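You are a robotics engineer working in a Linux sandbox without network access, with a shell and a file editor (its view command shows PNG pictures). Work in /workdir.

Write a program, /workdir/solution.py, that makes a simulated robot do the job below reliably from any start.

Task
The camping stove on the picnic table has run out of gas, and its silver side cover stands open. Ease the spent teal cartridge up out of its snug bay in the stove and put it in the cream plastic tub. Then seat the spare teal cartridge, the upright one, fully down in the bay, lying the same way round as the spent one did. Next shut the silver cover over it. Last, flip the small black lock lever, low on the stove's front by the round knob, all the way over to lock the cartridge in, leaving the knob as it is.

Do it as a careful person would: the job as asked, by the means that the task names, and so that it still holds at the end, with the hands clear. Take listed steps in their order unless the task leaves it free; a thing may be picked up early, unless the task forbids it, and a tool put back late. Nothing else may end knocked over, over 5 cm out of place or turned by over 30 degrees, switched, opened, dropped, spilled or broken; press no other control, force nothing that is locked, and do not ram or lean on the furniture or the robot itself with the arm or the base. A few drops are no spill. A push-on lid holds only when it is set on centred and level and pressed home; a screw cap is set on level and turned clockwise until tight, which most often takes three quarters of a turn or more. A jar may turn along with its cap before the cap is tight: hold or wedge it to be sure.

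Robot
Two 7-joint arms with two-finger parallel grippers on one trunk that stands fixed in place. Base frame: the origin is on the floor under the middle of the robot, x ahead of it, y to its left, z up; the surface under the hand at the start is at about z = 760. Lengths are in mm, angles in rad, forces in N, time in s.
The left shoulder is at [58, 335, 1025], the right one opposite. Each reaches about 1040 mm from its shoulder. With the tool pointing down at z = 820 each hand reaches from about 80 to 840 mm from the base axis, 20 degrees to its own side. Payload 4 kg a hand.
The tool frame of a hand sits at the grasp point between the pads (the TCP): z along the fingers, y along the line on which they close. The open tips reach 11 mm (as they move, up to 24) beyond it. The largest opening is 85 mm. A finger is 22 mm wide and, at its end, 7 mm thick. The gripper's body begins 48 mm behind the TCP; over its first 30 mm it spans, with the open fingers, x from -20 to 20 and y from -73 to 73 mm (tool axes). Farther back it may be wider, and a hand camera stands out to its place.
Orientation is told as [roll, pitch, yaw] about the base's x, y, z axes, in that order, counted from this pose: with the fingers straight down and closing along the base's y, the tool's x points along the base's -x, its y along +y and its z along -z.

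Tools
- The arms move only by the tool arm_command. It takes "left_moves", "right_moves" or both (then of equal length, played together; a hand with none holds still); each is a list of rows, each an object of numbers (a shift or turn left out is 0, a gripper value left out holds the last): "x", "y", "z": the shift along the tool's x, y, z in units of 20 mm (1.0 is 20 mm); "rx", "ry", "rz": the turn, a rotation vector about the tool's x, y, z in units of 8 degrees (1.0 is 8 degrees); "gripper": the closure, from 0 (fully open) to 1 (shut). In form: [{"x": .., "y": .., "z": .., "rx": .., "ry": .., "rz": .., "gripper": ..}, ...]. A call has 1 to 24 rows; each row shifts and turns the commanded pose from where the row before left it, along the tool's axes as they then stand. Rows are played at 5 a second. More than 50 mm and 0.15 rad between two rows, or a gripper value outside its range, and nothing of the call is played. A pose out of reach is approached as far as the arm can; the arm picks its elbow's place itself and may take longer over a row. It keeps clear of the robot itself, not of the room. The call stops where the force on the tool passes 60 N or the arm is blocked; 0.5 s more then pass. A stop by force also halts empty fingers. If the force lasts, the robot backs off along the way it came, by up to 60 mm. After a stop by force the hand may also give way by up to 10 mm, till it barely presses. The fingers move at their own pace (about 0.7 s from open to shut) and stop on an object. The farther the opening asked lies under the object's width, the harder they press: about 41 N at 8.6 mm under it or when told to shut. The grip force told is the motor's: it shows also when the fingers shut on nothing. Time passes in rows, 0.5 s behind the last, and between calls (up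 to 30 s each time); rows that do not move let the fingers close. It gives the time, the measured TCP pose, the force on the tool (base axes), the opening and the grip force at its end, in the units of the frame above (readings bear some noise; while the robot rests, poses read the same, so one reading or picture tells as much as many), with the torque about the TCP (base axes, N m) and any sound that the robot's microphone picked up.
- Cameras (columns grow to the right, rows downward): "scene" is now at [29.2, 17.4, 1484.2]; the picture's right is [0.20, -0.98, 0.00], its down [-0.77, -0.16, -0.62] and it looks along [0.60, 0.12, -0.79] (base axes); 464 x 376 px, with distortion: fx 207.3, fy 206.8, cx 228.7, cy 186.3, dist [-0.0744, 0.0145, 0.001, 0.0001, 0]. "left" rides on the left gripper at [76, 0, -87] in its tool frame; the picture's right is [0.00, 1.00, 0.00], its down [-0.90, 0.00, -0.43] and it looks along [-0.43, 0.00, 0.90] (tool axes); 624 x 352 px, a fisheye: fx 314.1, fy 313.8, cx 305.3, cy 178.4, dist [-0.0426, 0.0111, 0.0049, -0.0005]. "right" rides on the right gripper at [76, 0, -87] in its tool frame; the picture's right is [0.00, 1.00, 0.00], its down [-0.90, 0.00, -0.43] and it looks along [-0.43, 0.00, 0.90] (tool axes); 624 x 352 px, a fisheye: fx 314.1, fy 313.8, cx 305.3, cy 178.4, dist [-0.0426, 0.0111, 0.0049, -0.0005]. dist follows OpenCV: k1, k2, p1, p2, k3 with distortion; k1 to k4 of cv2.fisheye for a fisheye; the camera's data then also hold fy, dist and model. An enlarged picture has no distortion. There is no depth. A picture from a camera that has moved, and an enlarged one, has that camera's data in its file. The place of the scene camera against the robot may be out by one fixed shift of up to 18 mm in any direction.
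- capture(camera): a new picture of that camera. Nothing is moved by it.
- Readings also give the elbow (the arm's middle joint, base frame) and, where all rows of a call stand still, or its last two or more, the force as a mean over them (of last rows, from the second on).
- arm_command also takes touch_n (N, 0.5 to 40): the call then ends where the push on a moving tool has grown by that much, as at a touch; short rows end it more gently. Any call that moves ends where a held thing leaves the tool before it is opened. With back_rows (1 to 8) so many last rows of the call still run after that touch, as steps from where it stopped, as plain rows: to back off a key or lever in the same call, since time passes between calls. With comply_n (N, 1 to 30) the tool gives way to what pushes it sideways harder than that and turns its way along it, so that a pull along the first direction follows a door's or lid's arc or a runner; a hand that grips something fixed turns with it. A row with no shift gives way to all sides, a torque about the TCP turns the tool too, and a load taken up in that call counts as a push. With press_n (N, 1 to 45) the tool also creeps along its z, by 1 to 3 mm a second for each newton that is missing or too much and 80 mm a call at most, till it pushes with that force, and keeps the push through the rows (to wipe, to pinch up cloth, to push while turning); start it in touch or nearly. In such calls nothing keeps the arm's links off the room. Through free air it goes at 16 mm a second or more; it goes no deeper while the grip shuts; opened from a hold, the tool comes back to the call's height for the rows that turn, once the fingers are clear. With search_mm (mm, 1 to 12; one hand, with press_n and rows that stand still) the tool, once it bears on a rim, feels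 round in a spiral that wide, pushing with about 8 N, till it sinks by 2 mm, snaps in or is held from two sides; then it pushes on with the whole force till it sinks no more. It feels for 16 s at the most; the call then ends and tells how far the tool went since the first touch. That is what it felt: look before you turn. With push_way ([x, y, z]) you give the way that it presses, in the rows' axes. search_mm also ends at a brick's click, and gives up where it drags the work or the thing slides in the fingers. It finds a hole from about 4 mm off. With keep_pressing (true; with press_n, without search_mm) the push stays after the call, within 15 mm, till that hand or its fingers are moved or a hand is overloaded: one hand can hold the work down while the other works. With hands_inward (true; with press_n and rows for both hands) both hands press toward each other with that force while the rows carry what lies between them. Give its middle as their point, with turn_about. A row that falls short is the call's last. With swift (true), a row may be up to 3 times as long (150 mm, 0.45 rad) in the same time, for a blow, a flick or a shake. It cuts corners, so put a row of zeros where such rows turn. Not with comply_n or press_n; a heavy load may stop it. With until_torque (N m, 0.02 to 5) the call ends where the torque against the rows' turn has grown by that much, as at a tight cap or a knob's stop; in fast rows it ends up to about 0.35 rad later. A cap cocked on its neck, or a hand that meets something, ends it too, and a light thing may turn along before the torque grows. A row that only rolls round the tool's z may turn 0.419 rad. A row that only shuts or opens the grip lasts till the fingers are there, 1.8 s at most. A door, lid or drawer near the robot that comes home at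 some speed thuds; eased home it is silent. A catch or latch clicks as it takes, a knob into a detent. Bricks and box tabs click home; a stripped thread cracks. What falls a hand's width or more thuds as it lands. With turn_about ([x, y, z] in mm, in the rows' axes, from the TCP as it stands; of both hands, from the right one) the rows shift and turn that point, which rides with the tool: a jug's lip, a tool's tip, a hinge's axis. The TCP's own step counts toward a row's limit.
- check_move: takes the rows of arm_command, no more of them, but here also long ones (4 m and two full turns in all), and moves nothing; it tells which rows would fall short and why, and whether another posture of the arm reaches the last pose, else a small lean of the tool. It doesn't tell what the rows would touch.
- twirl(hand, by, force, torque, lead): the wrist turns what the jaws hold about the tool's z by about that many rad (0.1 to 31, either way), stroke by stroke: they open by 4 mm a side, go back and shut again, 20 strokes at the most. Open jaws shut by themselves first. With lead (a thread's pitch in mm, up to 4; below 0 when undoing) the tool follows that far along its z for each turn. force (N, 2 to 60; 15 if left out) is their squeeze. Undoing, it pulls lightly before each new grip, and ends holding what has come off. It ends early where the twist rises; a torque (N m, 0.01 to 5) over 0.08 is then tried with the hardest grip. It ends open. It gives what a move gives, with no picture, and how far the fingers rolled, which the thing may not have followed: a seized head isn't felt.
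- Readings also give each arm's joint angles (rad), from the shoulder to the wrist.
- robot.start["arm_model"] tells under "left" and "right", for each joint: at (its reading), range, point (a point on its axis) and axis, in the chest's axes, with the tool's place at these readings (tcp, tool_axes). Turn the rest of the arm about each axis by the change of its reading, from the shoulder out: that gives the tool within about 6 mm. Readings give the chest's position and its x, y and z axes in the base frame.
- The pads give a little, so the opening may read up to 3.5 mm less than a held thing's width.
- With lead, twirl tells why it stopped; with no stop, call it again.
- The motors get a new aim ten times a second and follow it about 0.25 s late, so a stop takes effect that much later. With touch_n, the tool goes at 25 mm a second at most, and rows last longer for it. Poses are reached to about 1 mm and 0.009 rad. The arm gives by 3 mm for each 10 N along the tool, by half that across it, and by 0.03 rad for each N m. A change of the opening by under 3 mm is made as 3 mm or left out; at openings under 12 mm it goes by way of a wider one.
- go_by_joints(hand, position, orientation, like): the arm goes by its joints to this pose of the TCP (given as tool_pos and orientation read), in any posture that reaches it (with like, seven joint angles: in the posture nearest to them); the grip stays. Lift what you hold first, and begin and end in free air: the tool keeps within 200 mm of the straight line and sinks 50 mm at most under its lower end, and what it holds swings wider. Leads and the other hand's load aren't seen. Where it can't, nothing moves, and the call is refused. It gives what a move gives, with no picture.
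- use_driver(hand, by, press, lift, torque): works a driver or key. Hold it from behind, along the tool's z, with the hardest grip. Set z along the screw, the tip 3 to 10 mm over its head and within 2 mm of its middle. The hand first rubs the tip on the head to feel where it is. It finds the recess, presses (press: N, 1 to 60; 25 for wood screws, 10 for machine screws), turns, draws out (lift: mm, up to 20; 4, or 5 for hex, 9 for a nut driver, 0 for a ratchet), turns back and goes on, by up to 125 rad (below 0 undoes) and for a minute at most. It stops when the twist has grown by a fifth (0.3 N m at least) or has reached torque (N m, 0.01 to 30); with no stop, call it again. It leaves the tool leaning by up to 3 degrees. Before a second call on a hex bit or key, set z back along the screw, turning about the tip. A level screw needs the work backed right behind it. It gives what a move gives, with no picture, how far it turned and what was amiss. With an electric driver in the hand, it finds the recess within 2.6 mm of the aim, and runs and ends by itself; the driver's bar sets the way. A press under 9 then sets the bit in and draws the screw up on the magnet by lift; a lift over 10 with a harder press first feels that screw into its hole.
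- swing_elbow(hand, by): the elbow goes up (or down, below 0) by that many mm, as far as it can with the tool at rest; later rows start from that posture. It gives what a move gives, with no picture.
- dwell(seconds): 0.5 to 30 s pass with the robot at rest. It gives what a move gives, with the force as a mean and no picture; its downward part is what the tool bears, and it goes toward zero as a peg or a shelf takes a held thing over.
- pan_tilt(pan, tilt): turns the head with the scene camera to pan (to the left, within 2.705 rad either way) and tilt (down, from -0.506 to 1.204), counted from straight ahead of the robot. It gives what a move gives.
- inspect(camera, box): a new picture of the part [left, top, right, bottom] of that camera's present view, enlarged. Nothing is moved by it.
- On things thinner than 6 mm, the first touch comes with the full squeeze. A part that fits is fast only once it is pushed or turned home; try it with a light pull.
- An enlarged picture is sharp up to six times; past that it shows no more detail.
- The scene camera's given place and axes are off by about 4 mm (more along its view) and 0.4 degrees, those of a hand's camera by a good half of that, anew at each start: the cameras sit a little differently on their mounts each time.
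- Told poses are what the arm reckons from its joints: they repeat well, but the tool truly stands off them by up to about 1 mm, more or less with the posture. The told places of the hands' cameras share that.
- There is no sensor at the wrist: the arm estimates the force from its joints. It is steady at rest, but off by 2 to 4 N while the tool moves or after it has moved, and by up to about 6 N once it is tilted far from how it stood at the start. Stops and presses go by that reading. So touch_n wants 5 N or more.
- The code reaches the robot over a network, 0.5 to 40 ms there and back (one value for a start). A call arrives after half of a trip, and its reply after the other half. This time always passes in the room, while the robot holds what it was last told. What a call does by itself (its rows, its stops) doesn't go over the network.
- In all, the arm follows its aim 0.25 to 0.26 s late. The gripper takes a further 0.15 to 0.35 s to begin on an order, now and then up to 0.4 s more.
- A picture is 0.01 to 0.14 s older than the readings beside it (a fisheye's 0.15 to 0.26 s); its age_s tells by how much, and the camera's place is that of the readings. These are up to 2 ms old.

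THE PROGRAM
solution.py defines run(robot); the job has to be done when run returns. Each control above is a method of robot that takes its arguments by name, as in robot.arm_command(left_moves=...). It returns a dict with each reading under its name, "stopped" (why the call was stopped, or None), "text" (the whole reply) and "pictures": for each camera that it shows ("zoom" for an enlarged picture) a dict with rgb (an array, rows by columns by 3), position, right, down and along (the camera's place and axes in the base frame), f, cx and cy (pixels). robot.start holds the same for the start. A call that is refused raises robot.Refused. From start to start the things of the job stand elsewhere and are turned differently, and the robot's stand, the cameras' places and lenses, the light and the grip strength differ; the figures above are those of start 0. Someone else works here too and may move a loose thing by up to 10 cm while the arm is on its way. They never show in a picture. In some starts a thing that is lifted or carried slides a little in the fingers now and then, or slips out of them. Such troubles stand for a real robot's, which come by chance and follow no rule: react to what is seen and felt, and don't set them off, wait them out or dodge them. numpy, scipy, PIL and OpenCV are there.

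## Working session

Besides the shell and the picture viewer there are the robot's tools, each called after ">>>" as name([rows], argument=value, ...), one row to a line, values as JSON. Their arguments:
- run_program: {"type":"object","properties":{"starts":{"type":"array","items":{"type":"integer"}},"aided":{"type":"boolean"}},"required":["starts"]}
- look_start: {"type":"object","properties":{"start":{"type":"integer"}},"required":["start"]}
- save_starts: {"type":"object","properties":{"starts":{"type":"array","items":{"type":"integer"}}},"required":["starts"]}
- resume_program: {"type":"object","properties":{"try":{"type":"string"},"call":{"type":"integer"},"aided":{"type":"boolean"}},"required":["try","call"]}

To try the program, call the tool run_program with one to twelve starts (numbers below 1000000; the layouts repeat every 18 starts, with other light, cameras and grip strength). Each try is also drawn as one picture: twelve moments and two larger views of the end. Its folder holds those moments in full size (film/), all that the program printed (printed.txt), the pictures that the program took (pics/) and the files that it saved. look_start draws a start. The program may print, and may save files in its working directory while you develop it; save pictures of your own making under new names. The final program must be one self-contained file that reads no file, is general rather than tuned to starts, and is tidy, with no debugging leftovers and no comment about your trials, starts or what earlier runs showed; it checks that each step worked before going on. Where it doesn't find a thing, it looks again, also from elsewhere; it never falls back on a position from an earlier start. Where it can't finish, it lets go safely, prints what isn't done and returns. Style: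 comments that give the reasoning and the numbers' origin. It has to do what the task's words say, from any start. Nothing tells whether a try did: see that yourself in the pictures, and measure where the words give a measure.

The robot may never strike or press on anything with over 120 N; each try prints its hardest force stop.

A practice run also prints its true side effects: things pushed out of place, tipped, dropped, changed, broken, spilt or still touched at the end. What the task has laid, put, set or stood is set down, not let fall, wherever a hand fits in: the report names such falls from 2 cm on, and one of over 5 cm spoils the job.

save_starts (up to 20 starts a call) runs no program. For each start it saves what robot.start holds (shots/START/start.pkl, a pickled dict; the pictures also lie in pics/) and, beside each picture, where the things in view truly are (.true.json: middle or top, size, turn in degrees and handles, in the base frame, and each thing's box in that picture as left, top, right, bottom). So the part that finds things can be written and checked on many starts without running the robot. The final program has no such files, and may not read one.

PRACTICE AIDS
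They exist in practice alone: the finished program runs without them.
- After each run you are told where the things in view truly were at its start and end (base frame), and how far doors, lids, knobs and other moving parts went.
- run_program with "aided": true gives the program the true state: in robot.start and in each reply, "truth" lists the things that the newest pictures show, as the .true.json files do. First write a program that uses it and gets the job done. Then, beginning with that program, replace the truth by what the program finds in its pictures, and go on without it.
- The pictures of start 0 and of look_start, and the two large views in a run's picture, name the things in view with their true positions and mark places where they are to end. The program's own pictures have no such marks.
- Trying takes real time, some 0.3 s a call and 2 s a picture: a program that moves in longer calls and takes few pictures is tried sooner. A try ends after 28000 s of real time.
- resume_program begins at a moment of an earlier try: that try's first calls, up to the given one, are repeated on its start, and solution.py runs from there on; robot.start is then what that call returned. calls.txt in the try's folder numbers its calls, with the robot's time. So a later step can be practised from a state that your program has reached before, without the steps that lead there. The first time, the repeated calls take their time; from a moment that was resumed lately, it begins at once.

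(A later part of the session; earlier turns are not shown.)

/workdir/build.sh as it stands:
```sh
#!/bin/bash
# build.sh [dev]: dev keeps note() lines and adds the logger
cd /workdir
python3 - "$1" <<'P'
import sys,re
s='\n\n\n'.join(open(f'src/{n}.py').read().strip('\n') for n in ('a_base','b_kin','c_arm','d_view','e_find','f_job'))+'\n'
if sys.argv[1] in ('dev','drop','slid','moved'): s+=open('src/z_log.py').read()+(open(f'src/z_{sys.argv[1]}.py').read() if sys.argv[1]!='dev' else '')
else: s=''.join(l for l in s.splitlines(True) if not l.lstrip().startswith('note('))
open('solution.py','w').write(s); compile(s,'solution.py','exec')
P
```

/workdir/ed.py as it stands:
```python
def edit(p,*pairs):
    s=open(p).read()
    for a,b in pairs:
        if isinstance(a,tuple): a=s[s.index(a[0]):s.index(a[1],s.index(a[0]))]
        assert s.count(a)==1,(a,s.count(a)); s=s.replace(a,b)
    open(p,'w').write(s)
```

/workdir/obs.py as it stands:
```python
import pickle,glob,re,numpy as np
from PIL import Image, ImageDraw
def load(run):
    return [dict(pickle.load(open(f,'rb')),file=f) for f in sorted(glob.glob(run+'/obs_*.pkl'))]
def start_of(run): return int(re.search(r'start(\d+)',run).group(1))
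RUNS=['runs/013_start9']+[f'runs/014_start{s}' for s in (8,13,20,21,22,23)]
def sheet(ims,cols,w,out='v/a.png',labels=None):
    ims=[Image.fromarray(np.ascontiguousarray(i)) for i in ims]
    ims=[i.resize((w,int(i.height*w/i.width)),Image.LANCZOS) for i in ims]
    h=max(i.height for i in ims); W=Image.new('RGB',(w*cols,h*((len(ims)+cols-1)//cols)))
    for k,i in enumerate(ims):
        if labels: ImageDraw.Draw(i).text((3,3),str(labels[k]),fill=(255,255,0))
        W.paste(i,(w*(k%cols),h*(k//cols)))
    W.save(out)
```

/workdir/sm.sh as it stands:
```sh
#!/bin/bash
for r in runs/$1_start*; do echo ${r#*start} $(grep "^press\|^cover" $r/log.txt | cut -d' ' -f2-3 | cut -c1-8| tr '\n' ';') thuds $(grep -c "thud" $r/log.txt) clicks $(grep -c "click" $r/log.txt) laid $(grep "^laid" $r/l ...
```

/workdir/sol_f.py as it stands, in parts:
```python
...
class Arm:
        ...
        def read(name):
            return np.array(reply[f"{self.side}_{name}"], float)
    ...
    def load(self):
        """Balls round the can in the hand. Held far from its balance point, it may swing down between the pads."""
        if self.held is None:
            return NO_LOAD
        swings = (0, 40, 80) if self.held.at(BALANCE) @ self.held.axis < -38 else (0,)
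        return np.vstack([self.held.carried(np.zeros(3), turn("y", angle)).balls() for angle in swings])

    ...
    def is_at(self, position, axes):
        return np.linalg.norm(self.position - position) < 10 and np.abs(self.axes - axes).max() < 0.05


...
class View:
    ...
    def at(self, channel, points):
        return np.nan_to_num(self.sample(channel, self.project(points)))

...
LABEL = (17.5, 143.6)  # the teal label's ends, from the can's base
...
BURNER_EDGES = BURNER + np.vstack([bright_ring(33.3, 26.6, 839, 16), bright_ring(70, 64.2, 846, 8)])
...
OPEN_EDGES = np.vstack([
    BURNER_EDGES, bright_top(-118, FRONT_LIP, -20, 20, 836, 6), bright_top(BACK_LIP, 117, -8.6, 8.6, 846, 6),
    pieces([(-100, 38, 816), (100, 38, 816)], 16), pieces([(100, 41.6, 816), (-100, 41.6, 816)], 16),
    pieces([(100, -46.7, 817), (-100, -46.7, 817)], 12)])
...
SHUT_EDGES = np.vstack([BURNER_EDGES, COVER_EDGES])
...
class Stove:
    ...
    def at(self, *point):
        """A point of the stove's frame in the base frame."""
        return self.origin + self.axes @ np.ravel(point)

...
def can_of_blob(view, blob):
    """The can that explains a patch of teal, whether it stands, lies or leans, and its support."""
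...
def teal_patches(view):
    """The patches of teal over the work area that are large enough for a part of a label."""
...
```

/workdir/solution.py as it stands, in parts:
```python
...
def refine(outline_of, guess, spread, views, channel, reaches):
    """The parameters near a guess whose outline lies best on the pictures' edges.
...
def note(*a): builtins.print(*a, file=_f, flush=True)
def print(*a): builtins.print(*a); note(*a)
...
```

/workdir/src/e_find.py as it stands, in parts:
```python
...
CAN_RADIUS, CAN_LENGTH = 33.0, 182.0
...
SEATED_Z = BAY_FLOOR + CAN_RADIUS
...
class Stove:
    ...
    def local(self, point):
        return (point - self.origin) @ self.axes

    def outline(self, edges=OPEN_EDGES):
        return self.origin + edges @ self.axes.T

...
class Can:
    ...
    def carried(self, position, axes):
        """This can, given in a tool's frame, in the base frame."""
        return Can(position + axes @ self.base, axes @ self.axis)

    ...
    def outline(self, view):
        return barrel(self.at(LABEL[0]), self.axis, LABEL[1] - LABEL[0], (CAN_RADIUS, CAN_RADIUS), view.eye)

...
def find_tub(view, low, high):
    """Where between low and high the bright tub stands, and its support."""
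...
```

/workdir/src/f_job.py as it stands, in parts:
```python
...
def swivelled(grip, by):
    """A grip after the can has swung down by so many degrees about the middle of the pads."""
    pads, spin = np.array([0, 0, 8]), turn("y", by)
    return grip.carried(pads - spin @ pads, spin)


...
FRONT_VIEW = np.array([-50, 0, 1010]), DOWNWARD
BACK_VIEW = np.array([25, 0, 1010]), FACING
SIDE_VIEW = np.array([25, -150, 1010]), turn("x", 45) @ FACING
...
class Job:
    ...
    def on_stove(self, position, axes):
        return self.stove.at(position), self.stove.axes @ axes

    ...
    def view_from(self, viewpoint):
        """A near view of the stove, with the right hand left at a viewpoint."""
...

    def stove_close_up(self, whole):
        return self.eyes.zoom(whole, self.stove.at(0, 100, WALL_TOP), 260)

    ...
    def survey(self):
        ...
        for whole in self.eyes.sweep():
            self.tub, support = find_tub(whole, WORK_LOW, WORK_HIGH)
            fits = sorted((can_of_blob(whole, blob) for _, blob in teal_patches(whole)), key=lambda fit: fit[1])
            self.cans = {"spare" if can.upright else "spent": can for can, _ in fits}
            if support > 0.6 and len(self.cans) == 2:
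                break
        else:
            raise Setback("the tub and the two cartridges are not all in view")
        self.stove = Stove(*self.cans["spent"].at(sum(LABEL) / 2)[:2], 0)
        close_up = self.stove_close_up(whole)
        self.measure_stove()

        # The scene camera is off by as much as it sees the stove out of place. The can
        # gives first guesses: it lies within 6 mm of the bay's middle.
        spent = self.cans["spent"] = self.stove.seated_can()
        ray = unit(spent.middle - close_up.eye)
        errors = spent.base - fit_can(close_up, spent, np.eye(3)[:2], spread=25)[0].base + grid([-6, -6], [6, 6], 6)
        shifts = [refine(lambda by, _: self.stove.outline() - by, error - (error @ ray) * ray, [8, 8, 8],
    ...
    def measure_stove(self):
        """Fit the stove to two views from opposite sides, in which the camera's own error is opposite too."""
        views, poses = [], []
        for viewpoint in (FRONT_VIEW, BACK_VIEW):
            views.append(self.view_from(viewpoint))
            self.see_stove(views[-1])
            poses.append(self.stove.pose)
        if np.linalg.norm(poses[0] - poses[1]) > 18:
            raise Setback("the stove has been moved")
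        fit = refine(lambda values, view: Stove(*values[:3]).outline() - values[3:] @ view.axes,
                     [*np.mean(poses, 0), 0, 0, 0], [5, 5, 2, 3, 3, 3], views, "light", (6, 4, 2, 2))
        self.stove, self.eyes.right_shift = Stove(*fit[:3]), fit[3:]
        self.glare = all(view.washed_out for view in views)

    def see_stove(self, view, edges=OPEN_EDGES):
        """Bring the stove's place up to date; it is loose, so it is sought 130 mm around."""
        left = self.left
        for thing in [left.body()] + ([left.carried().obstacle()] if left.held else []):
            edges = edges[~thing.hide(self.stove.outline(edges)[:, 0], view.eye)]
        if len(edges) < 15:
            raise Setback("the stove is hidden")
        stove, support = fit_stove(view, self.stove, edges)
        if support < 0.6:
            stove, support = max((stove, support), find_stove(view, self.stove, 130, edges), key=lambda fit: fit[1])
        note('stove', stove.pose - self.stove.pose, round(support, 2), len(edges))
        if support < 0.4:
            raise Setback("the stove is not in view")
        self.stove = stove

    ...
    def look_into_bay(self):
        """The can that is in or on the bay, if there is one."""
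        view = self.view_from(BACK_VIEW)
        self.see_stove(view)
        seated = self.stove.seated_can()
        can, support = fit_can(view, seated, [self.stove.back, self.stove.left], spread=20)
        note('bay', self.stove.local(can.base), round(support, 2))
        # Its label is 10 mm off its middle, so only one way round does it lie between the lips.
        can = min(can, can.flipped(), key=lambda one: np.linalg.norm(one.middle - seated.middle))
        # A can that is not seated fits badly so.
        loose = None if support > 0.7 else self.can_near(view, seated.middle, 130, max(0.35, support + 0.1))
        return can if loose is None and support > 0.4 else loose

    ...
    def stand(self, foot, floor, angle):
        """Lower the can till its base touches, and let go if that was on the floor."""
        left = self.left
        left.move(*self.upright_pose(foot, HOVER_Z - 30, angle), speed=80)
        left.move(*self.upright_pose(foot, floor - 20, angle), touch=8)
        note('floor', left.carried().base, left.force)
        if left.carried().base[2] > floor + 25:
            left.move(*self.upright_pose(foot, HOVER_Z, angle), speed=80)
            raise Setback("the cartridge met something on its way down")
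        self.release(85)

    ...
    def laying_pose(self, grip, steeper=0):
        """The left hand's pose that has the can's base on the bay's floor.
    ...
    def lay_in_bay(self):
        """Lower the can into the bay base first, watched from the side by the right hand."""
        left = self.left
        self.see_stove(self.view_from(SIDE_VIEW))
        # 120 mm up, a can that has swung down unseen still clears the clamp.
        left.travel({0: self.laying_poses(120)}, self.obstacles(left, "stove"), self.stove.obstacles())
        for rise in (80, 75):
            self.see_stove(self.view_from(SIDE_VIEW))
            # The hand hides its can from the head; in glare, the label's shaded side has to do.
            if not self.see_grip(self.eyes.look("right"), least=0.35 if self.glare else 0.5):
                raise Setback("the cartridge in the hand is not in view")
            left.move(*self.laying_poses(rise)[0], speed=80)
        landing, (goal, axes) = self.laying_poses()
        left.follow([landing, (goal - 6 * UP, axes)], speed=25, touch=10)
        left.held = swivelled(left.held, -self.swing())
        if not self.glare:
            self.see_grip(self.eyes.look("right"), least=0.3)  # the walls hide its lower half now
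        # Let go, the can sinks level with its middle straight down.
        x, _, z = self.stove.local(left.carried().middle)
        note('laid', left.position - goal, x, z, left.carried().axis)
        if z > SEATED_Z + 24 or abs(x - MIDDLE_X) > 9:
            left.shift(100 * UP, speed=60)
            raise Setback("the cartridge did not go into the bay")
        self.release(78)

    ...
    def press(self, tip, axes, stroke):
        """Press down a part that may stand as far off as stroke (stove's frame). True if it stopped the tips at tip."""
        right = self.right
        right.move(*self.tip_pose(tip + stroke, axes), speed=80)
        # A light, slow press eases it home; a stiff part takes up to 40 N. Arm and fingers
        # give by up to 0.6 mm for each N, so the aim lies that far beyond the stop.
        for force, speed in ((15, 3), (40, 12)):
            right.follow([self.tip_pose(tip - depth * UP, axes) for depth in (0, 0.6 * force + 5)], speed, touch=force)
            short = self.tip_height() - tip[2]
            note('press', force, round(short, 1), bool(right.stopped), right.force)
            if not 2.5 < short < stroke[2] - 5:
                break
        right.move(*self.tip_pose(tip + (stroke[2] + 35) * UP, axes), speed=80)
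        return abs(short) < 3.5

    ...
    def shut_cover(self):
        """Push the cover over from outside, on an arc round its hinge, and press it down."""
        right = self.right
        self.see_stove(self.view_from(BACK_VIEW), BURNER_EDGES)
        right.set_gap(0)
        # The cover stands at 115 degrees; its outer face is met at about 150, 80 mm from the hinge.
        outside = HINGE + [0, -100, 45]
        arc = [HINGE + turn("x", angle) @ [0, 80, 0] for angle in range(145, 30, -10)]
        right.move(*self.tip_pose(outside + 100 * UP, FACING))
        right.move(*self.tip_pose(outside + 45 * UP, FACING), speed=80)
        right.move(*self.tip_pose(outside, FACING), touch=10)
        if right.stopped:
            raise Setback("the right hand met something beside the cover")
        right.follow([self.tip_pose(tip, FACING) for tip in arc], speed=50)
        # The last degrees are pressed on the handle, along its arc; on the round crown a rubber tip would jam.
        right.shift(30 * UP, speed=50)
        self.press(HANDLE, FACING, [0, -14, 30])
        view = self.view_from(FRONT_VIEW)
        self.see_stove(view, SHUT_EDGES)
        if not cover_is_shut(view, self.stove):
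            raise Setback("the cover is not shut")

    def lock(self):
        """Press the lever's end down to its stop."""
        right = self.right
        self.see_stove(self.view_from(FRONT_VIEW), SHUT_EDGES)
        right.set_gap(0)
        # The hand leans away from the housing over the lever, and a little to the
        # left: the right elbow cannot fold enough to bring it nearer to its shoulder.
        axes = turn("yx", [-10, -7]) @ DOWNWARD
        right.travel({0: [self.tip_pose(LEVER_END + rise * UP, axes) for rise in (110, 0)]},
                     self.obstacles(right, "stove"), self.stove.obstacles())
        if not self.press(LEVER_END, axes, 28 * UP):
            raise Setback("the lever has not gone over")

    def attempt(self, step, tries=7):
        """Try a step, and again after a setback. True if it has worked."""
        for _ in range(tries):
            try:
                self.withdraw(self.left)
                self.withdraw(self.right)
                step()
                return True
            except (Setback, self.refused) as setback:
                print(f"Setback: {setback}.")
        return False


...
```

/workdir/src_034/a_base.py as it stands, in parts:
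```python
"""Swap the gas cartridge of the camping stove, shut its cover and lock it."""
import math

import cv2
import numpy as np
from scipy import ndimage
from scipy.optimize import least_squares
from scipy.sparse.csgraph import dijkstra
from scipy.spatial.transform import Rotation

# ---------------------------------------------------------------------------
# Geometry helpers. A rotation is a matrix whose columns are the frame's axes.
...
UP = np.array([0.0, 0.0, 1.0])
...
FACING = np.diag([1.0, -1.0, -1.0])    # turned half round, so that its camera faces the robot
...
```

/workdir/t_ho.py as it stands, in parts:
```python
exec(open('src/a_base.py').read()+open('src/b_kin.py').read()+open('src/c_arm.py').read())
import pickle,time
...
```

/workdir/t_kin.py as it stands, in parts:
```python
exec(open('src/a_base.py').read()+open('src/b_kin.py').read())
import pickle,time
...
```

>>> run_program(starts=[0,1,3,9,11,12], aided=true)

```text
start 0: the program ran to its end; ended at 262 s after 141 calls; force stops 0; side effects: none; picture: runs/039_start0/film.png
truly, at the start (base frame, mm): butane cartridge middle [554.0, -49.0, 809.0], turned -90.0 degrees; mixing tub middle [573.0, 467.0, 823.0], turned 89.0 degrees; butane cartridge middle [770.0, 422.0, 851.0], turned -70.0 degrees; cartridge cover middle [558.0, -133.0, 847.0], turned to 115.0 degrees (shut 0.0, open 115.0); cartridge lock lever middle [389.0, -5.0, 802.0], turned to 0.0 degrees (shut 0.0, open 50.0); stove knob middle [394.0, -51.0, 816.0], turned to 0.0 degrees (shut 0.0, open 160.0); butane stove middle [543.0, 76.0, 807.0], turned -90.0 degrees; cartridge clamp middle [672.0, -44.0, 816.0], slid to 0.0 (shut 0.0, open 43.0)
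truly, at the end (base frame, mm): butane cartridge middle [570.0, 467.0, 855.0], turned 7.0 degrees; mixing tub middle [573.0, 467.0, 823.0], turned 89.0 degrees; butane cartridge middle [536.0, -45.0, 809.0], turned 90.0 degrees; cartridge cover middle [558.0, -43.0, 846.0], turned to -0.0 degrees (shut 0.0, open 115.0); cartridge lock lever middle [389.0, -5.0, 790.0], turned to 50.0 degrees (shut 0.0, open 50.0)
truly, parts that move: cartridge cover turns from 0 (shut) to 115 (open) degrees: 115 at the start, -0 to 115 on the way, -0 at the end; cartridge lock lever turns from 0 (shut) to 50 (open) degrees: 0 at the start, 0 to 50 on the way, 50 at the end; stove knob turns from 0 (shut) to 160 (open) degrees: 0 at the start, 0 to 0 on the way, 0 at the end; cartridge clamp slides from 0 (shut) to 43 (open) mm: 0 at the start, 0 to 43 on the way, 43 at the end
Setback: the spare cartridge has been moved.
Done.

start 1: the program ran to its end; ended at 288 s after 149 calls; force stops 0; side effects: none; picture: runs/039_start1/film.png
truly, at the start (base frame, mm): butane cartridge middle [504.0, -141.0, 809.0], turned -90.0 degrees; mixing tub middle [446.0, 455.0, 823.0], turned -119.0 degrees; butane cartridge middle [692.0, 353.0, 851.0], turned -128.0 degrees; cartridge bay top [507.0, -136.0, 776.0], turned -90.0 degrees; cartridge cover middle [508.0, -225.0, 847.0], turned to 115.0 degrees (shut 0.0, open 115.0); cartridge lock lever middle [339.0, -97.0, 802.0], turned to 0.0 degrees (shut 0.0, open 50.0); stove knob middle [344.0, -143.0, 816.0], turned to 0.0 degrees (shut 0.0, open 160.0); butane stove middle [493.0, -16.0, 807.0], turned -90.0 degrees; cartridge clamp middle [622.0, -136.0, 816.0], slid to 0.0 (shut 0.0, open 43.0)
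truly, at the end (base frame, mm): butane cartridge middle [441.0, 451.0, 855.0], turned -12.0 degrees; mixing tub middle [446.0, 455.0, 823.0], turned -119.0 degrees; butane cartridge middle [487.0, -134.0, 809.0], turned 90.0 degrees; cartridge cover middle [509.0, -136.0, 846.0], turned to -0.0 degrees (shut 0.0, open 115.0); cartridge lock lever middle [340.0, -99.0, 790.0], turned to 50.0 degrees (shut 0.0, open 50.0)
truly, parts that move: cartridge cover turns from 0 (shut) to 115 (open) degrees: 115 at the start, -0 to 115 on the way, -0 at the end; cartridge lock lever turns from 0 (shut) to 50 (open) degrees: 0 at the start, 0 to 50 on the way, 50 at the end; stove knob turns from 0 (shut) to 160 (open) degrees: 0 at the start, 0 to 0 on the way, 0 at the end; cartridge clamp slides from 0 (shut) to 43 (open) mm: 0 at the start, 0 to 43 on the way, 43 at the end
Setback: the spare cartridge has been moved.
Setback: the lever has not gone over.
Done.

start 3: the program ran to its end; ended at 263 s after 139 calls; force stops 0; side effects: none; picture: runs/039_start3/film.png
truly, at the start (base frame, mm): butane cartridge middle [454.0, -194.0, 809.0], turned -90.0 degrees; mixing tub middle [500.0, 493.0, 823.0], turned -138.0 degrees; butane cartridge middle [670.0, 304.0, 851.0], turned -38.0 degrees; cartridge bay top [457.0, -189.0, 776.0], turned -90.0 degrees; cartridge cover middle [458.0, -278.0, 847.0], turned to 115.0 degrees (shut 0.0, open 115.0); cartridge lock lever middle [289.0, -150.0, 802.0], turned to 0.0 degrees (shut 0.0, open 50.0); stove knob middle [294.0, -196.0, 816.0], turned to 0.0 degrees (shut 0.0, open 160.0); cartridge clamp middle [572.0, -189.0, 816.0], slid to 0.0 (shut 0.0, open 43.0); butane stove middle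 [443.0, -69.0, 807.0], turned -90.0 degrees; pot lid middle [725.0, 32.0, 927.0], turned -135.0 degrees
truly, at the end (base frame, mm): butane cartridge middle [498.0, 493.0, 855.0], turned -12.0 degrees; mixing tub middle [500.0, 493.0, 823.0], turned -138.0 degrees; butane cartridge middle [437.0, -188.0, 809.0], turned -90.0 degrees; cartridge bay top [457.0, -189.0, 776.0], turned -90.0 degrees; cartridge cover middle [458.0, -188.0, 846.0], turned to -0.0 degrees (shut 0.0, open 115.0); cartridge lock lever middle [289.0, -150.0, 790.0], turned to 50.0 degrees (shut 0.0, open 50.0)
truly, parts that move: cartridge cover turns from 0 (shut) to 115 (open) degrees: 115 at the start, -0 to 115 on the way, -0 at the end; cartridge lock lever turns from 0 (shut) to 50 (open) degrees: 0 at the start, 0 to 50 on the way, 50 at the end; stove knob turns from 0 (shut) to 160 (open) degrees: 0 at the start, 0 to 0 on the way, 0 at the end; cartridge clamp slides from 0 (shut) to 43 (open) mm: 0 at the start, 0 to 43 on the way, 43 at the end
Setback: the spare cartridge has been moved.
Done.

start 9: the program ran to its end; ended at 273 s after 140 calls; force stops 0; side effects: none; picture: runs/039_start9/film.png
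truly, at the start (base frame, mm): butane cartridge middle [572.0, -191.0, 809.0], turned -90.0 degrees; mixing tub middle [625.0, 498.0, 823.0], turned 52.0 degrees; butane cartridge middle [767.0, 310.0, 851.0], turned 65.0 degrees; cartridge bay top [575.0, -186.0, 776.0], turned -90.0 degrees; cartridge cover middle [576.0, -275.0, 847.0], turned to 115.0 degrees (shut 0.0, open 115.0); cartridge lock lever middle [407.0, -147.0, 802.0], turned to 0.0 degrees (shut 0.0, open 50.0); stove knob middle [412.0, -193.0, 816.0], turned to 0.0 degrees (shut 0.0, open 160.0); butane stove middle [561.0, -66.0, 807.0], turned -90.0 degrees; cartridge clamp middle [690.0, -186.0, 816.0], slid to 0.0 (shut 0.0, open 43.0)
truly, at the end (base frame, mm): butane cartridge middle [623.0, 496.0, 855.0], turned 19.0 degrees; mixing tub middle [625.0, 498.0, 823.0], turned 52.0 degrees; butane cartridge middle [555.0, -193.0, 809.0], turned -90.0 degrees; cartridge cover middle [576.0, -185.0, 846.0], turned to -0.0 degrees (shut 0.0, open 115.0); cartridge lock lever middle [407.0, -147.0, 790.0], turned to 50.0 degrees (shut 0.0, open 50.0)
truly, parts that move: cartridge cover turns from 0 (shut) to 115 (open) degrees: 115 at the start, -0 to 115 on the way, -0 at the end; cartridge lock lever turns from 0 (shut) to 50 (open) degrees: 0 at the start, 0 to 50 on the way, 50 at the end; stove knob turns from 0 (shut) to 160 (open) degrees: 0 at the start, 0 to 0 on the way, 0 at the end; cartridge clamp slides from 0 (shut) to 43 (open) mm: 0 at the start, 0 to 43 on the way, 43 at the end
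Setback: the spare cartridge has been moved.
Done.

start 11: the program ran to its end; ended at 276 s after 142 calls; force stops 0; side effects: none; picture: runs/039_start11/film.png
truly, at the start (base frame, mm): butane cartridge middle [554.0, -48.0, 809.0], turned -90.0 degrees; mixing tub middle [585.0, 481.0, 823.0], turned -138.0 degrees; butane cartridge middle [770.0, 423.0, 851.0], turned -70.0 degrees; cartridge bay top [557.0, -43.0, 776.0], turned -90.0 degrees; cartridge cover middle [558.0, -132.0, 847.0], turned to 115.0 degrees (shut 0.0, open 115.0); cartridge lock lever middle [389.0, -4.0, 802.0], turned to 0.0 degrees (shut 0.0, open 50.0); stove knob middle [394.0, -50.0, 816.0], turned to 0.0 degrees (shut 0.0, open 160.0); butane stove middle [543.0, 77.0, 807.0], turned -90.0 degrees; pot lid middle [825.0, 178.0, 927.0], turned -135.0 degrees; cartridge clamp middle [672.0, -43.0, 816.0], slid to 0.0 (shut 0.0, open 43.0)
truly, at the end (base frame, mm): butane cartridge middle [579.0, 478.0, 855.0], turned 5.0 degrees; mixing tub middle [585.0, 481.0, 823.0], turned -137.0 degrees; butane cartridge middle [537.0, -45.0, 809.0], turned 90.0 degrees; cartridge cover middle [558.0, -42.0, 846.0], turned to -0.0 degrees (shut 0.0, open 115.0)
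truly, parts that move: cartridge cover turns from 0 (shut) to 115 (open) degrees: 115 at the start, -0 to 115 on the way, -0 at the end; cartridge lock lever turns from 0 (shut) to 50 (open) degrees: 0 at the start, 0 to 50 on the way, 50 at the end; stove knob turns from 0 (shut) to 160 (open) degrees: 0 at the start, 0 to 0 on the way, 0 at the end; cartridge clamp slides from 0 (shut) to 43 (open) mm: 0 at the start, 0 to 43 on the way, 43 at the end
Setback: the spare cartridge has been moved.
Done.

start 12: the program ran to its end; ended at 275 s after 140 calls; force stops 0; side effects: none; picture: runs/039_start12/film.png
truly, at the start (base frame, mm): butane cartridge middle [504.0, -5.0, 809.0], turned -90.0 degrees; mixing tub middle [499.0, 527.0, 823.0], turned -165.0 degrees; butane cartridge middle [720.0, 466.0, 851.0], turned -70.0 degrees; cartridge bay top [507.0, 0.0, 776.0], turned -90.0 degrees; cartridge cover middle [508.0, -89.0, 847.0], turned to 115.0 degrees (shut 0.0, open 115.0); cartridge lock lever middle [339.0, 39.0, 802.0], turned to 0.0 degrees (shut 0.0, open 50.0); stove knob middle [344.0, -7.0, 816.0], turned to 0.0 degrees (shut 0.0, open 160.0); cartridge clamp middle [622.0, 0.0, 816.0], slid to 0.0 (shut 0.0, open 43.0); butane stove middle [493.0, 120.0, 807.0], turned -90.0 degrees; pot lid middle [775.0, 221.0, 927.0], turned -135.0 degrees
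truly, at the end (base frame, mm): butane cartridge middle [499.0, 526.0, 855.0], turned 153.0 degrees; mixing tub middle [499.0, 527.0, 823.0], turned -165.0 degrees; butane cartridge middle [487.0, 1.0, 809.0], turned 90.0 degrees; cartridge cover middle [508.0, 1.0, 846.0], turned to -0.0 degrees (shut 0.0, open 115.0)
truly, parts that move: cartridge cover turns from 0 (shut) to 115 (open) degrees: 115 at the start, -0 to 115 on the way, -0 at the end; cartridge lock lever turns from 0 (shut) to 50 (open) degrees: 0 at the start, 0 to 50 on the way, 50 at the end; stove knob turns from 0 (shut) to 160 (open) degrees: 0 at the start, 0 to 0 on the way, 0 at the end; cartridge clamp slides from 0 (shut) to 43 (open) mm: 0 at the start, 0 to 43 on the way, 43 at the end
Setback: the spare cartridge has been moved.
Done.
```

```bash
cd /workdir; ./sm.sh 039; grep -n -B14 -A22 "Setback: the lever" runs/039_start1/log.txt | grep -v "capture" | cut -c1-150
```

```text
0 15 -1.7;15 -1.3;[0.03] 1;15 1.0; thuds 0 clicks 1 laid -1.9,821 lean 45/0.82 45/0.79 34/0.87 35/0.81 34/0.44
1 15 -1.6;15 -1.4;[0.37] 1;15 -10.3;15 0.3; thuds 0 clicks 1 laid -3.6,823 lean 57/0.72 57/0.77 34/0.84 34/0.8 34/0.44
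11 15 -1.6;15 -1.2;[-0.07] ;15 -1.1; thuds 0 clicks 1 laid -3.2,822 lean 56/0.72 56/0.81 35/0.87 35/0.81 35/0.47
12 15 -1.1;15 -1.3;[-0.2] 1;15 -0.2; thuds 0 clicks 1 laid -2.5,822 lean 58/0.84 58/0.83 38/0.9 38/0.86 37/0.46
3 15 -1.4;15 -1.2;[-0.34] ;15 -1.0; thuds 0 clicks 1 laid -2.0,825 lean 75/0.84 74/0.85 35/0.71 35/0.71 35/0.48
9 15 -1.5;15 -1.4;[-0.31] ;15 0.3; thuds 0 clicks 1 laid -1.0,823 lean 54/0.82 54/0.81 35/0.65 35/0.66 35/0.48
183-  #125 228.4 go_ r 513.4 -76.2 1009.8 o 0 0 -7 F -1.1 1.0 0.2 gap 85.1 0
185-stove [-60.45 -53.73   5.23] 0.76 141
186-  #128 231.3 arm r 513.4 -76.4 1009.8 o 0 0 -7 F -0.6 0.2 0.6 gap 0.0 23
187-  #129 234.0 go_ r 324.2 -89.5 928.0 o -7 -10 -1 F -0.1 0.8 0.2 gap 0.0 22
188-  #130 235.8 arm r 324.6 -90.0 844.1 o -7 -10 0 F -0.6 0.2 -0.1 gap 0.0 22
189-  #131 241.1 arm r 324.6 -89.2 830.3 o -7 -10 0 F 0.8 0.2 0.8 gap 0.0 23
190-  #132 246.5 arm r 324.4 -88.4 815.8 o -7 -10 0 F -0.7 0.4 1.9 gap 0.0 23
191-  #     TRUE car[491, -133, 809] y90 t90
192-  #133 251.6 arm r 324.6 -84.8 807.0 o -7 -10 0 F -0.8 3.7 14.8 gap 0.0 23 heard: click
193-  #     TRUE car[487, -133, 809] y90 t90
194-press 15 -10.3 False [-0.8  3.7 14.8]
195-  #134 253.3 arm r 325.4 -88.5 877.6 o -7 -10 0 F 0.2 0.8 -1.0 gap 0.0 23
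196-  #     TRUE car[487, -134, 809] y90 t90 sto[493, -17, 807] y-90 t0
197:Setback: the lever has not gone over.
198-  #135 255.0 arm r 312.2 -77.8 956.4 o -7 -10 0 F 0.5 1.4 0.0 gap 0.0 23
199-  #136 256.8 arm r 312.1 -77.9 956.1 o -7 -10 0 F 0.5 1.3 0.0 gap 85.1 0
200-  #137 259.1 go_ r 452.8 -135.0 1009.7 o 0 0 -2 F 0.5 -0.1 -1.0 gap 85.1 0
202-stove [ 5.66 -0.21  2.15] 0.89 141
203-  #140 262.1 arm r 452.6 -134.8 1009.9 o 0 0 -2 F 0.6 -0.1 -1.1 gap 0.0 22
204-  #141 264.4 go_ r 328.2 -96.7 927.1 o -7 -10 2 F -0.5 1.0 0.2 gap 0.0 22
205-  #142 266.1 arm r 328.8 -96.1 845.5 o -7 -10 2 F -0.1 0.4 -0.2 gap 0.0 22
206-  #143 271.5 arm r 329.0 -95.5 831.0 o -7 -10 2 F -0.1 0.7 0.4 gap 0.0 22
207-  #144 276.8 arm r 329.6 -95.3 817.8 o -7 -10 2 F 0.5 -0.1 6.2 gap 0.0 23
208-  #145 279.8 arm r 329.2 -94.8 817.6 o -7 -10 1 F -0.1 1.6 0.6 gap 0.0 22  the force on the tool changed by as much as was asked; the commanded 
209-press 15 0.3 True [-0.1  1.6  0.6]
210-  #146 281.1 arm r 328.4 -97.3 880.5 o -7 -10 2 F -1.1 1.6 -0.5 gap 0.0 22
211-  #147 282.7 arm r 315.6 -88.4 958.6 o -7 -10 2 F 1.3 0.1 0.5 gap 0.0 22
212-  #148 284.4 arm r 315.6 -88.2 958.4 o -7 -10 2 F 1.2 0.0 0.5 gap 84.7 0
213-  #149 288.4 go_ r 329.8 -619.9 1150.0 o 0 0 -120 F -0.7 0.1 0.4 gap 84.7 0
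214-Done.
```

```bash
cd /workdir && python3 - <<'P'
from ed import edit
edit('src/f_job.py',
('''    def stove_close_up(self, whole):
''','''    def watch_stove(self, viewpoint, edges=OPEN_EDGES):
        """A view from there that brings the stove's place up to date. If the stove was
        not where it was thought to be, the hand goes after it and looks again."""
        for _ in range(3):
            view = self.view_from(viewpoint)
            self.see_stove(view, edges)
            if self.right.is_at(*self.on_stove(*viewpoint)):
                break
        return view

    def stove_close_up(self, whole):
'''),
('''            views.append(self.view_from(viewpoint))
            self.see_stove(views[-1])
''','''            views.append(self.watch_stove(viewpoint))
'''),
('''        view = self.view_from(BACK_VIEW)
        self.see_stove(view)
''','''        view = self.watch_stove(BACK_VIEW)
'''),
('''        self.see_stove(self.view_from(SIDE_VIEW))
        # 120''','''        self.watch_stove(SIDE_VIEW)
        # 120'''),
('''            self.see_stove(self.view_from(SIDE_VIEW))
''','''            self.watch_stove(SIDE_VIEW)
'''),
('self.see_stove(self.view_from(BACK_VIEW), BURNER_EDGES)','self.watch_stove(BACK_VIEW, BURNER_EDGES)'),
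('''        view = self.view_from(FRONT_VIEW)
        self.see_stove(view, SHUT_EDGES)
''','''        view = self.watch_stove(FRONT_VIEW, SHUT_EDGES)
'''),
('self.see_stove(self.view_from(FRONT_VIEW), SHUT_EDGES)','self.watch_stove(FRONT_VIEW, SHUT_EDGES)'),
('def see_stove(self, view, edges=OPEN_EDGES):','def see_stove(self, view, edges):'),
('''        self.stove = Stove(*self.cans["spent"].at(sum(LABEL) / 2)[:2], 0)
''','''        # The lying can tells roughly how the stove stands; its knob is on the robot's side.
        lying = self.cans["spent"]
        self.stove = Stove(*lying.at(sum(LABEL) / 2)[:2], math.degrees(math.atan(lying.axis[1] / lying.axis[0])))
'''))
P
./build.sh final && cp solution.py sol_f.py && ./build.sh dev && cat > t_yaw.py <<'P'
import obs,glob,numpy as np
from sol_f import *
out=[]
for run in sorted(glob.glob('runs/028_*')+glob.glob('runs/03[349]_*')+glob.glob('runs/025_*')):
    whole=View([o for o in obs.load(run) if o['camera']=='scene'][0]['pic'])
    fits = sorted((can_of_blob(whole, blob) for _, blob in teal_patches(whole)), key=lambda fit: fit[1])
    c = {"spare" if can.upright else "spent": can for can, _ in fits}['spent']
    out.append(round(math.degrees(math.atan(c.axis[1]/c.axis[0])),1))
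print(sorted(out))
P
python3 t_yaw.py; python3 -m pyflakes sol_f.py 2>&1 | head; awk 'length>120{print FNR": "length}' sol_f.py; wc -l sol_f.py
```

```text
[0.0, 0.0, -0.0, 0.2, 0.2, 0.3, 0.3, 0.4, 0.4, 0.4, 0.4, 0.5, 0.5, 0.5, 0.5, 0.5, 0.5, 0.6, 0.7, 0.7, 0.7, 0.7, 0.8, 0.9, 0.9, 0.9, 0.9, 1.0, 1.0, 1.0, 1.0, 1.0, 1.1, 1.1, 1.1, 1.1, 1.1, 1.1, 1.2, 1.2, 1.2, 1.3, 1.3, 1.3, 1.4, 1.4, 1.5, 1.6, 1.7, 2.0]
python3.13: No module named pyflakes
674: 122
1048: 121
1304: 125
1385: 131
1444 sol_f.py
```

```bash
cd /workdir && awk 'length>120{print FNR": "$0}' sol_f.py; python3 - <<'P'
import ast,re,collections
src=open('sol_f.py').read(); t=ast.parse(src)
words=collections.Counter(re.findall(r'[A-Za-z_]\w*',re.sub(r'#.*|"""[\s\S]*?"""','',src)))
defs=set()
for n in ast.walk(t):
    if isinstance(n,(ast.FunctionDef,ast.ClassDef)): defs.add(n.name)
    if isinstance(n,ast.Name) and isinstance(n.ctx,ast.Store): defs.add(n.id)
    if isinstance(n,ast.Attribute) and isinstance(n.ctx,ast.Store): defs.add(n.attr)
print('once only:',[d for d in defs if words[d]<2])
# locals stored but never loaded
for f in ast.walk(t):
    if isinstance(f,ast.FunctionDef):
        st={n.id for n in ast.walk(f) if isinstance(n,ast.Name) and isinstance(n.ctx,ast.Store)}|{a.arg for a in f.args.args}
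        ld={n.id for n in ast.walk(f) if isinstance(n,ast.Name) and isinstance(n.ctx,ast.Load)}
        u=st-ld-{'_','self'}
        if u: print(f.name,u)
at={n.attr for n in ast.walk(t) if isinstance(n,ast.Attribute) and isinstance(n.ctx,ast.Store)}-{n.attr for n in ast.walk(t) if isinstance(n,ast.Attribute) and isinstance(n.ctx,ast.Load)}
print('attrs never read:',at)
P
grep -n -i "trial\|start [0-9]\|run [0-9]\|debug\|truth\|open(\|note" sol_f.py; grep -n "self\.text\|\.force" sol_f.py
```

```text
674:     stove = Stove(*refine(lambda pose, _: Stove(*pose).outline(edges), guess.pose, [5, 5, 2], [view], "light", (5, 3, 2)))
1048:         self.tub, support = max(find_tub(view, self.tub - 130, self.tub + 130), (self.tub, 0.45), key=lambda fit: fit[1])
1304:         return [(position + rise * UP, axes) for rise in (*rises, 0)] + [self.laying_pose(swivelled(self.left.held, -swing))]
1385:         if not self.press(self.stove.local(self.cans["spare"].middle) * [1, 1, 0] + (SEATED_Z + CAN_RADIUS) * UP, FACING, 18 * UP):
once only: ['run']
attrs never read: {'light', 'teal', 'brass', 'force', 'red'}
213:        self.joints, self.force, self.gap = read("joint angles"), read("wrist_force"), float(read("finger_gap"))
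214:        self.stopped, self.text = reply["stopped"], reply["text"]
217:        if self.held is not None and (self.gap < EMPTY_GAP or LOST in self.text):
```

```bash
cd /workdir && python3 - <<'P'
from ed import edit
edit('src/a_base.py',
('''"""Swap the gas cartridge of the camping stove, shut its cover and lock it."""
''','''"""Swap the gas cartridge of the camping stove, shut its cover and lock it.

The things are found by fitting their outlines to pictures. The right hand pinches
the spent cartridge up out of the bay and passes it to the left hand, which stands
it in the tub and then lays the spare into the bay. The right fingertips press the
spare down, push the cover shut and press the lever over. Each step is checked by
sight or by touch, and is tried again from what is seen if it has not worked.

Lengths are in mm, forces in N, and angles in degrees except those of the joints.
"""
'''))
edit('src/c_arm.py',
('''        self.joints, self.force, self.gap = read("joint angles"), read("wrist_force"), float(read("finger_gap"))
        self.stopped, self.text = reply["stopped"], reply["text"]
''','''        self.joints, self.gap = read("joint angles"), float(read("finger_gap"))
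        self.stopped = reply["stopped"]
'''),
('LOST in self.text','LOST in reply["text"]'))
edit('src/e_find.py',
('''    stove = Stove(*refine(lambda pose, _: Stove(*pose).outline(edges), guess.pose, [5, 5, 2], [view], "light", (5, 3, 2)))
''','''    best = refine(lambda pose, _: Stove(*pose).outline(edges), guess.pose, [5, 5, 2], [view], "light", (5, 3, 2))
    stove = Stove(*best)
'''))
edit('src/f_job.py',
('''        self.tub, support = max(find_tub(view, self.tub - 130, self.tub + 130), (self.tub, 0.45), key=lambda fit: fit[1])
        note('tub', self.tub, round(support, 2))
        return support > 0.45
''','''        """Bring the tub's place up to date in the same way. True if it is in view."""
        tub, support = find_tub(view, self.tub - 130, self.tub + 130)
        note('tub', tub, round(support, 2))
        if support > 0.45:
            self.tub = tub
        return support > 0.45
'''),
('''        return [(position + rise * UP, axes) for rise in (*rises, 0)] + [self.laying_pose(swivelled(self.left.held, -swing))]
''','''        laid = self.laying_pose(swivelled(self.left.held, -swing))
        return [(position + rise * UP, axes) for rise in (*rises, 0)] + [laid]
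'''),
('''        if not self.press(self.stove.local(self.cans["spare"].middle) * [1, 1, 0] + (SEATED_Z + CAN_RADIUS) * UP, FACING, 18 * UP):
''','''        top = np.append(self.stove.local(self.cans["spare"].middle)[:2], SEATED_Z + CAN_RADIUS)
        if not self.press(top, FACING, 18 * UP):
'''),
(", left.carried().base, left.force)",", left.carried().base)"),
(", bool(right.stopped), right.force)",", bool(right.stopped))"),
('''            except (Setback, self.refused) as setback:
''','''            except (Setback, self.refused, ValueError) as setback:  # the last is a fit that breaks down
'''))
P
./build.sh final && awk 'length>120{print FNR": "$0}' solution.py; sed -n '/^class Job/,/^    # ---- Taking a can up/p' solution.py
```

```text
class Job:
    def __init__(self, robot):
        self.eyes, self.refused = Eyes(robot), robot.Refused
        self.left, self.right = Arm(robot, "left"), Arm(robot, "right")
        self.stove = self.tub = self.pot = self.spare_place = None
        self.cans = {}  # "spent" and "spare": where each was last seen at rest
        self.in_hand = None  # which of them was taken up last
        self.surveyed = False
        self.glare = False  # whether the right camera's pictures are washed out

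    # ---- Getting about ----
    def obstacles(self, arm, *but):
        """All that an arm has to keep clear of, but for the things named."""
        things = {"arm": [(self.right if arm is self.left else self.left).body()], "room": ROOM}
        if not self.surveyed:
            things["unknown"] = [UNKNOWN]
        else:
            things.update({name: [can.obstacle()] for name, can in self.cans.items()
                           if name != self.in_hand or self.left.held is None})
            things["stove"] = self.stove.obstacles()
            things["tub"] = [Post(self.tub, TUB_RADII[1] + 2, TABLE_Z + TUB_HEIGHT)]
            # The pot's handles stand out by 30 mm.
            things["pot"] = [] if self.pot is None else [Post(self.pot, POT_RADIUS + 31, POT_TOP)]
        return [obstacle for name, parts in things.items() if name not in but for obstacle in parts]

    def park(self, *arms):
        """Put arms out to the sides, where they hide nothing from the scene camera."""
        for arm in arms:
            place = np.array([330, 620 if arm is self.left else -620, 1150])
            if np.linalg.norm(arm.position - place) > 10:
                arm.travel({yaw: [(place, turn("z", yaw) @ DOWNWARD)] for yaw in range(0, 360, 30)},
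                           self.obstacles(arm), [UNKNOWN])

    def withdraw(self, arm):
        """Draw a hand that is down among the things back from them; an empty one then opens."""
        if arm.position[2] < 950:
            arm.shift(90 * UP if arm.held else -80 * arm.axes[:, 2], speed=80)
        if arm.held is None and arm.gap < 83:
            arm.set_gap(85)

    def on_stove(self, position, axes):
        return self.stove.at(position), self.stove.axes @ axes

    def go_to(self, viewpoint):
        if not self.right.is_at(*self.on_stove(*viewpoint)):
            self.right.travel({0: [self.on_stove(*viewpoint)]}, self.obstacles(self.right))

    def view_from(self, viewpoint):
        """A near view of the stove, with the right hand left at a viewpoint."""
        if not (self.glare and self.surveyed):
            self.go_to(viewpoint)
            return self.eyes.look("right")
        # Glare turns the labels white, so the scene camera stands in, with the hand out of its way.
        self.go_to(SIDE_VIEW)
        view = self.stove_close_up(self.eyes.look("scene"))
        self.go_to(viewpoint)
        return view

    def watch_stove(self, viewpoint, edges=OPEN_EDGES):
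        """A view from there that brings the stove's place up to date. If the stove was
        not where it was thought to be, the hand goes after it and looks again."""
        for _ in range(3):
            view = self.view_from(viewpoint)
            self.see_stove(view, edges)
            if self.right.is_at(*self.on_stove(*viewpoint)):
                break
        return view

    def stove_close_up(self, whole):
        return self.eyes.zoom(whole, self.stove.at(0, 100, WALL_TOP), 260)

    def view_down_on(self, point):
        """A view of the left camera from 350 mm over the table. It looks aslant, so the hand stands back."""
        over = np.append(point[:2], TABLE_Z + 270)
        options = {(yaw, back): [(over - back * heading(yaw), turn("z", yaw) @ DOWNWARD)]
                   for yaw in range(0, 360, 30) for back in (50, 130)}
        self.left.travel(options, self.obstacles(self.left), [UNKNOWN])
        return self.eyes.look("left")

    def table_views(self):
        """Views of the table for as long as more are wanted: from the head, then from over the things."""
        self.park(self.left, self.right)
        for view in self.eyes.sweep():
            self.see_tub(view)
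            pot = find_pot(view)
            self.pot = self.pot if pot is None else pot
            yield view
        for place in (self.spare_place, self.tub, self.stove.at(BURNER)):
            yield self.view_down_on(place)

    # ---- Finding the things ----
    def survey(self):
        """Find all things, and learn how the right hand's and the scene camera really sit."""
        self.eyes.scene_shift = self.eyes.right_shift = np.zeros(3)
        self.park(self.left, self.right)
        for whole in self.eyes.sweep():
            self.tub, support = find_tub(whole, WORK_LOW, WORK_HIGH)
            fits = sorted((can_of_blob(whole, blob) for _, blob in teal_patches(whole)), key=lambda fit: fit[1])
            self.cans = {"spare" if can.upright else "spent": can for can, _ in fits}
            if support > 0.6 and len(self.cans) == 2:
                break
        else:
            raise Setback("the tub and the two cartridges are not all in view")
        # The lying can tells roughly how the stove stands; its knob is on the robot's side.
        lying = self.cans["spent"]
        self.stove = Stove(*lying.at(sum(LABEL) / 2)[:2], math.degrees(math.atan(lying.axis[1] / lying.axis[0])))
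        close_up = self.stove_close_up(whole)
        self.measure_stove()

        # The scene camera is off by as much as it sees the stove out of place. The can
        # gives first guesses: it lies within 6 mm of the bay's middle.
        spent = self.cans["spent"] = self.stove.seated_can()
        ray = unit(spent.middle - close_up.eye)
        errors = spent.base - fit_can(close_up, spent, np.eye(3)[:2], spread=25)[0].base + grid([-6, -6], [6, 6], 6)
        shifts = [refine(lambda by, _: self.stove.outline() - by, error - (error @ ray) * ray, [8, 8, 8],
                         [close_up], "light", (5, 3, 2, 2)) for error in errors]
        shift = max(shifts, key=lambda by: close_up.support("light", self.stove.outline() - by, 2))
        if np.linalg.norm(shift) > 40:  # 18 mm and the mount's play would not explain that
            raise Setback("the stove has been moved")
        self.eyes.scene_shift = shift
        whole.eye += shift
        self.pot = find_pot(whole)
        self.see_tub(whole)
        self.spare_place = self.cans["spare"].base
        self.surveyed = True

    def measure_stove(self):
        """Fit the stove to two views from opposite sides, in which the camera's own error is opposite too."""
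        views, poses = [], []
        for viewpoint in (FRONT_VIEW, BACK_VIEW):
            views.append(self.watch_stove(viewpoint))
            poses.append(self.stove.pose)
        if np.linalg.norm(poses[0] - poses[1]) > 18:
            raise Setback("the stove has been moved")
        fit = refine(lambda values, view: Stove(*values[:3]).outline() - values[3:] @ view.axes,
                     [*np.mean(poses, 0), 0, 0, 0], [5, 5, 2, 3, 3, 3], views, "light", (6, 4, 2, 2))
        self.stove, self.eyes.right_shift = Stove(*fit[:3]), fit[3:]
        self.glare = all(view.washed_out for view in views)

    def see_stove(self, view, edges):
        """Bring the stove's place up to date; it is loose, so it is sought 130 mm around."""
        left = self.left
        for thing in [left.body()] + ([left.carried().obstacle()] if left.held else []):
            edges = edges[~thing.hide(self.stove.outline(edges)[:, 0], view.eye)]
        if len(edges) < 15:
            raise Setback("the stove is hidden")
        stove, support = fit_stove(view, self.stove, edges)
        if support < 0.6:
            stove, support = max((stove, support), find_stove(view, self.stove, 130, edges), key=lambda fit: fit[1])
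        if support < 0.4:
            raise Setback("the stove is not in view")
        self.stove = stove

    def see_tub(self, view):
        """Bring the tub's place up to date in the same way. True if it is in view."""
        tub, support = find_tub(view, self.tub - 130, self.tub + 130)
        if support > 0.45:
            self.tub = tub
        return support > 0.45

    def look_into_bay(self):
        """The can that is in or on the bay, if there is one."""
        view = self.watch_stove(BACK_VIEW)
        seated = self.stove.seated_can()
        can, support = fit_can(view, seated, [self.stove.back, self.stove.left], spread=20)
        # Its label is 10 mm off its middle, so only one way round does it lie between the lips.
        can = min(can, can.flipped(), key=lambda one: np.linalg.norm(one.middle - seated.middle))
        # A can that is not seated fits badly so.
        loose = None if support > 0.7 else self.can_near(view, seated.middle, 130, max(0.35, support + 0.1))
        return can if loose is None and support > 0.4 else loose

    def can_near(self, view, point, radius, least=0.35):
        """The can within a radius of a point that is seen best, if there is one with that much support."""
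        fits = [can_of_blob(view, blob) for _, blob in teal_patches(view)]
        fits = [fit for fit in fits if fit[1] > least and np.linalg.norm(fit[0].middle - point) < radius]
        return max(fits, key=lambda fit: fit[1])[0] if fits else None

    def in_bay(self, can):
        x, y, z = self.stove.local(can.middle)
        return abs(x) < 40 and abs(y) < 9 and abs(z - SEATED_Z) < 5 and abs(can.axis[2]) < 0.07

    def in_tub(self, can):
        return np.linalg.norm((can.middle - self.tub)[:2]) < TUB_RADII[1] - 15

    def locate(self, name):
        """Find a can anew: it may have been moved, have fallen or have just been put down."""
        last = self.cans[name]
        other = self.cans["spare" if name == "spent" else "spent"]
        self.park(self.left)
        can = self.look_into_bay() if np.abs(self.stove.local(last.middle)[:2]).max() < 150 else None
        if can is None:
            for view in self.table_views():
                # The two cans look alike; the other one is within 10 cm of where it was.
                found = [one for one in self.cans_on_table(view) if np.linalg.norm(one.middle - other.middle)
                         > min(110, np.linalg.norm(one.middle - last.middle))]
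                if found:
                    can = found[0]
                    break
            else:
                raise Setback(f"the {name} cartridge is not in view")
            if np.abs(self.stove.local(can.middle)[:2]).max() < 70:
                can = self.look_into_bay() or can
            elif not (can.upright or self.in_tub(can)):
                # Only a near view tells whether a fallen can lies flat or leans on something.
                can = self.can_near(self.view_down_on(can.middle), can.middle, 120) or can
        self.cans[name] = can
        return can

    def cans_on_table(self, view):
        """The cans in a view, those that are seen best first."""
        fits = []
        for _, blob in teal_patches(view):
            # Of a can in the tub only the label's upper part shows, about level with the rim.
            standing = Can(view.on_level(blob.mean(0), TABLE_Z + TUB_HEIGHT - 10) * [1, 1, 0] + TUB_FLOOR * UP, UP)
            fits.append((standing, 0.5) if self.in_tub(standing) else can_of_blob(view, blob))
        return [can for can, support in sorted(fits, key=lambda fit: -fit[1]) if support > 0.25]

    def see_grip(self, view, least=0.5):
        """Bring up to date how the can sits in the left hand: it slides and swivels between the pads."""
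        left = self.left
        x, y, z = left.axes.T
        guesses = [swivelled(left.held, by).carried(left.position, left.axes) for by in (0, 30)]
        can, support = max((fit_can(view, guess, [x, z], [y], spread=25) for guess in guesses), key=lambda fit: fit[1])
        grip = can.relative(left.position, left.axes)
        # Its axis has to pass between the pads.
        seen = support > least and np.linalg.norm(np.cross(grip.base, grip.axis)) < 25
        if seen:
            left.held = grip
        return seen

    # ---- Taking a can up ----
```

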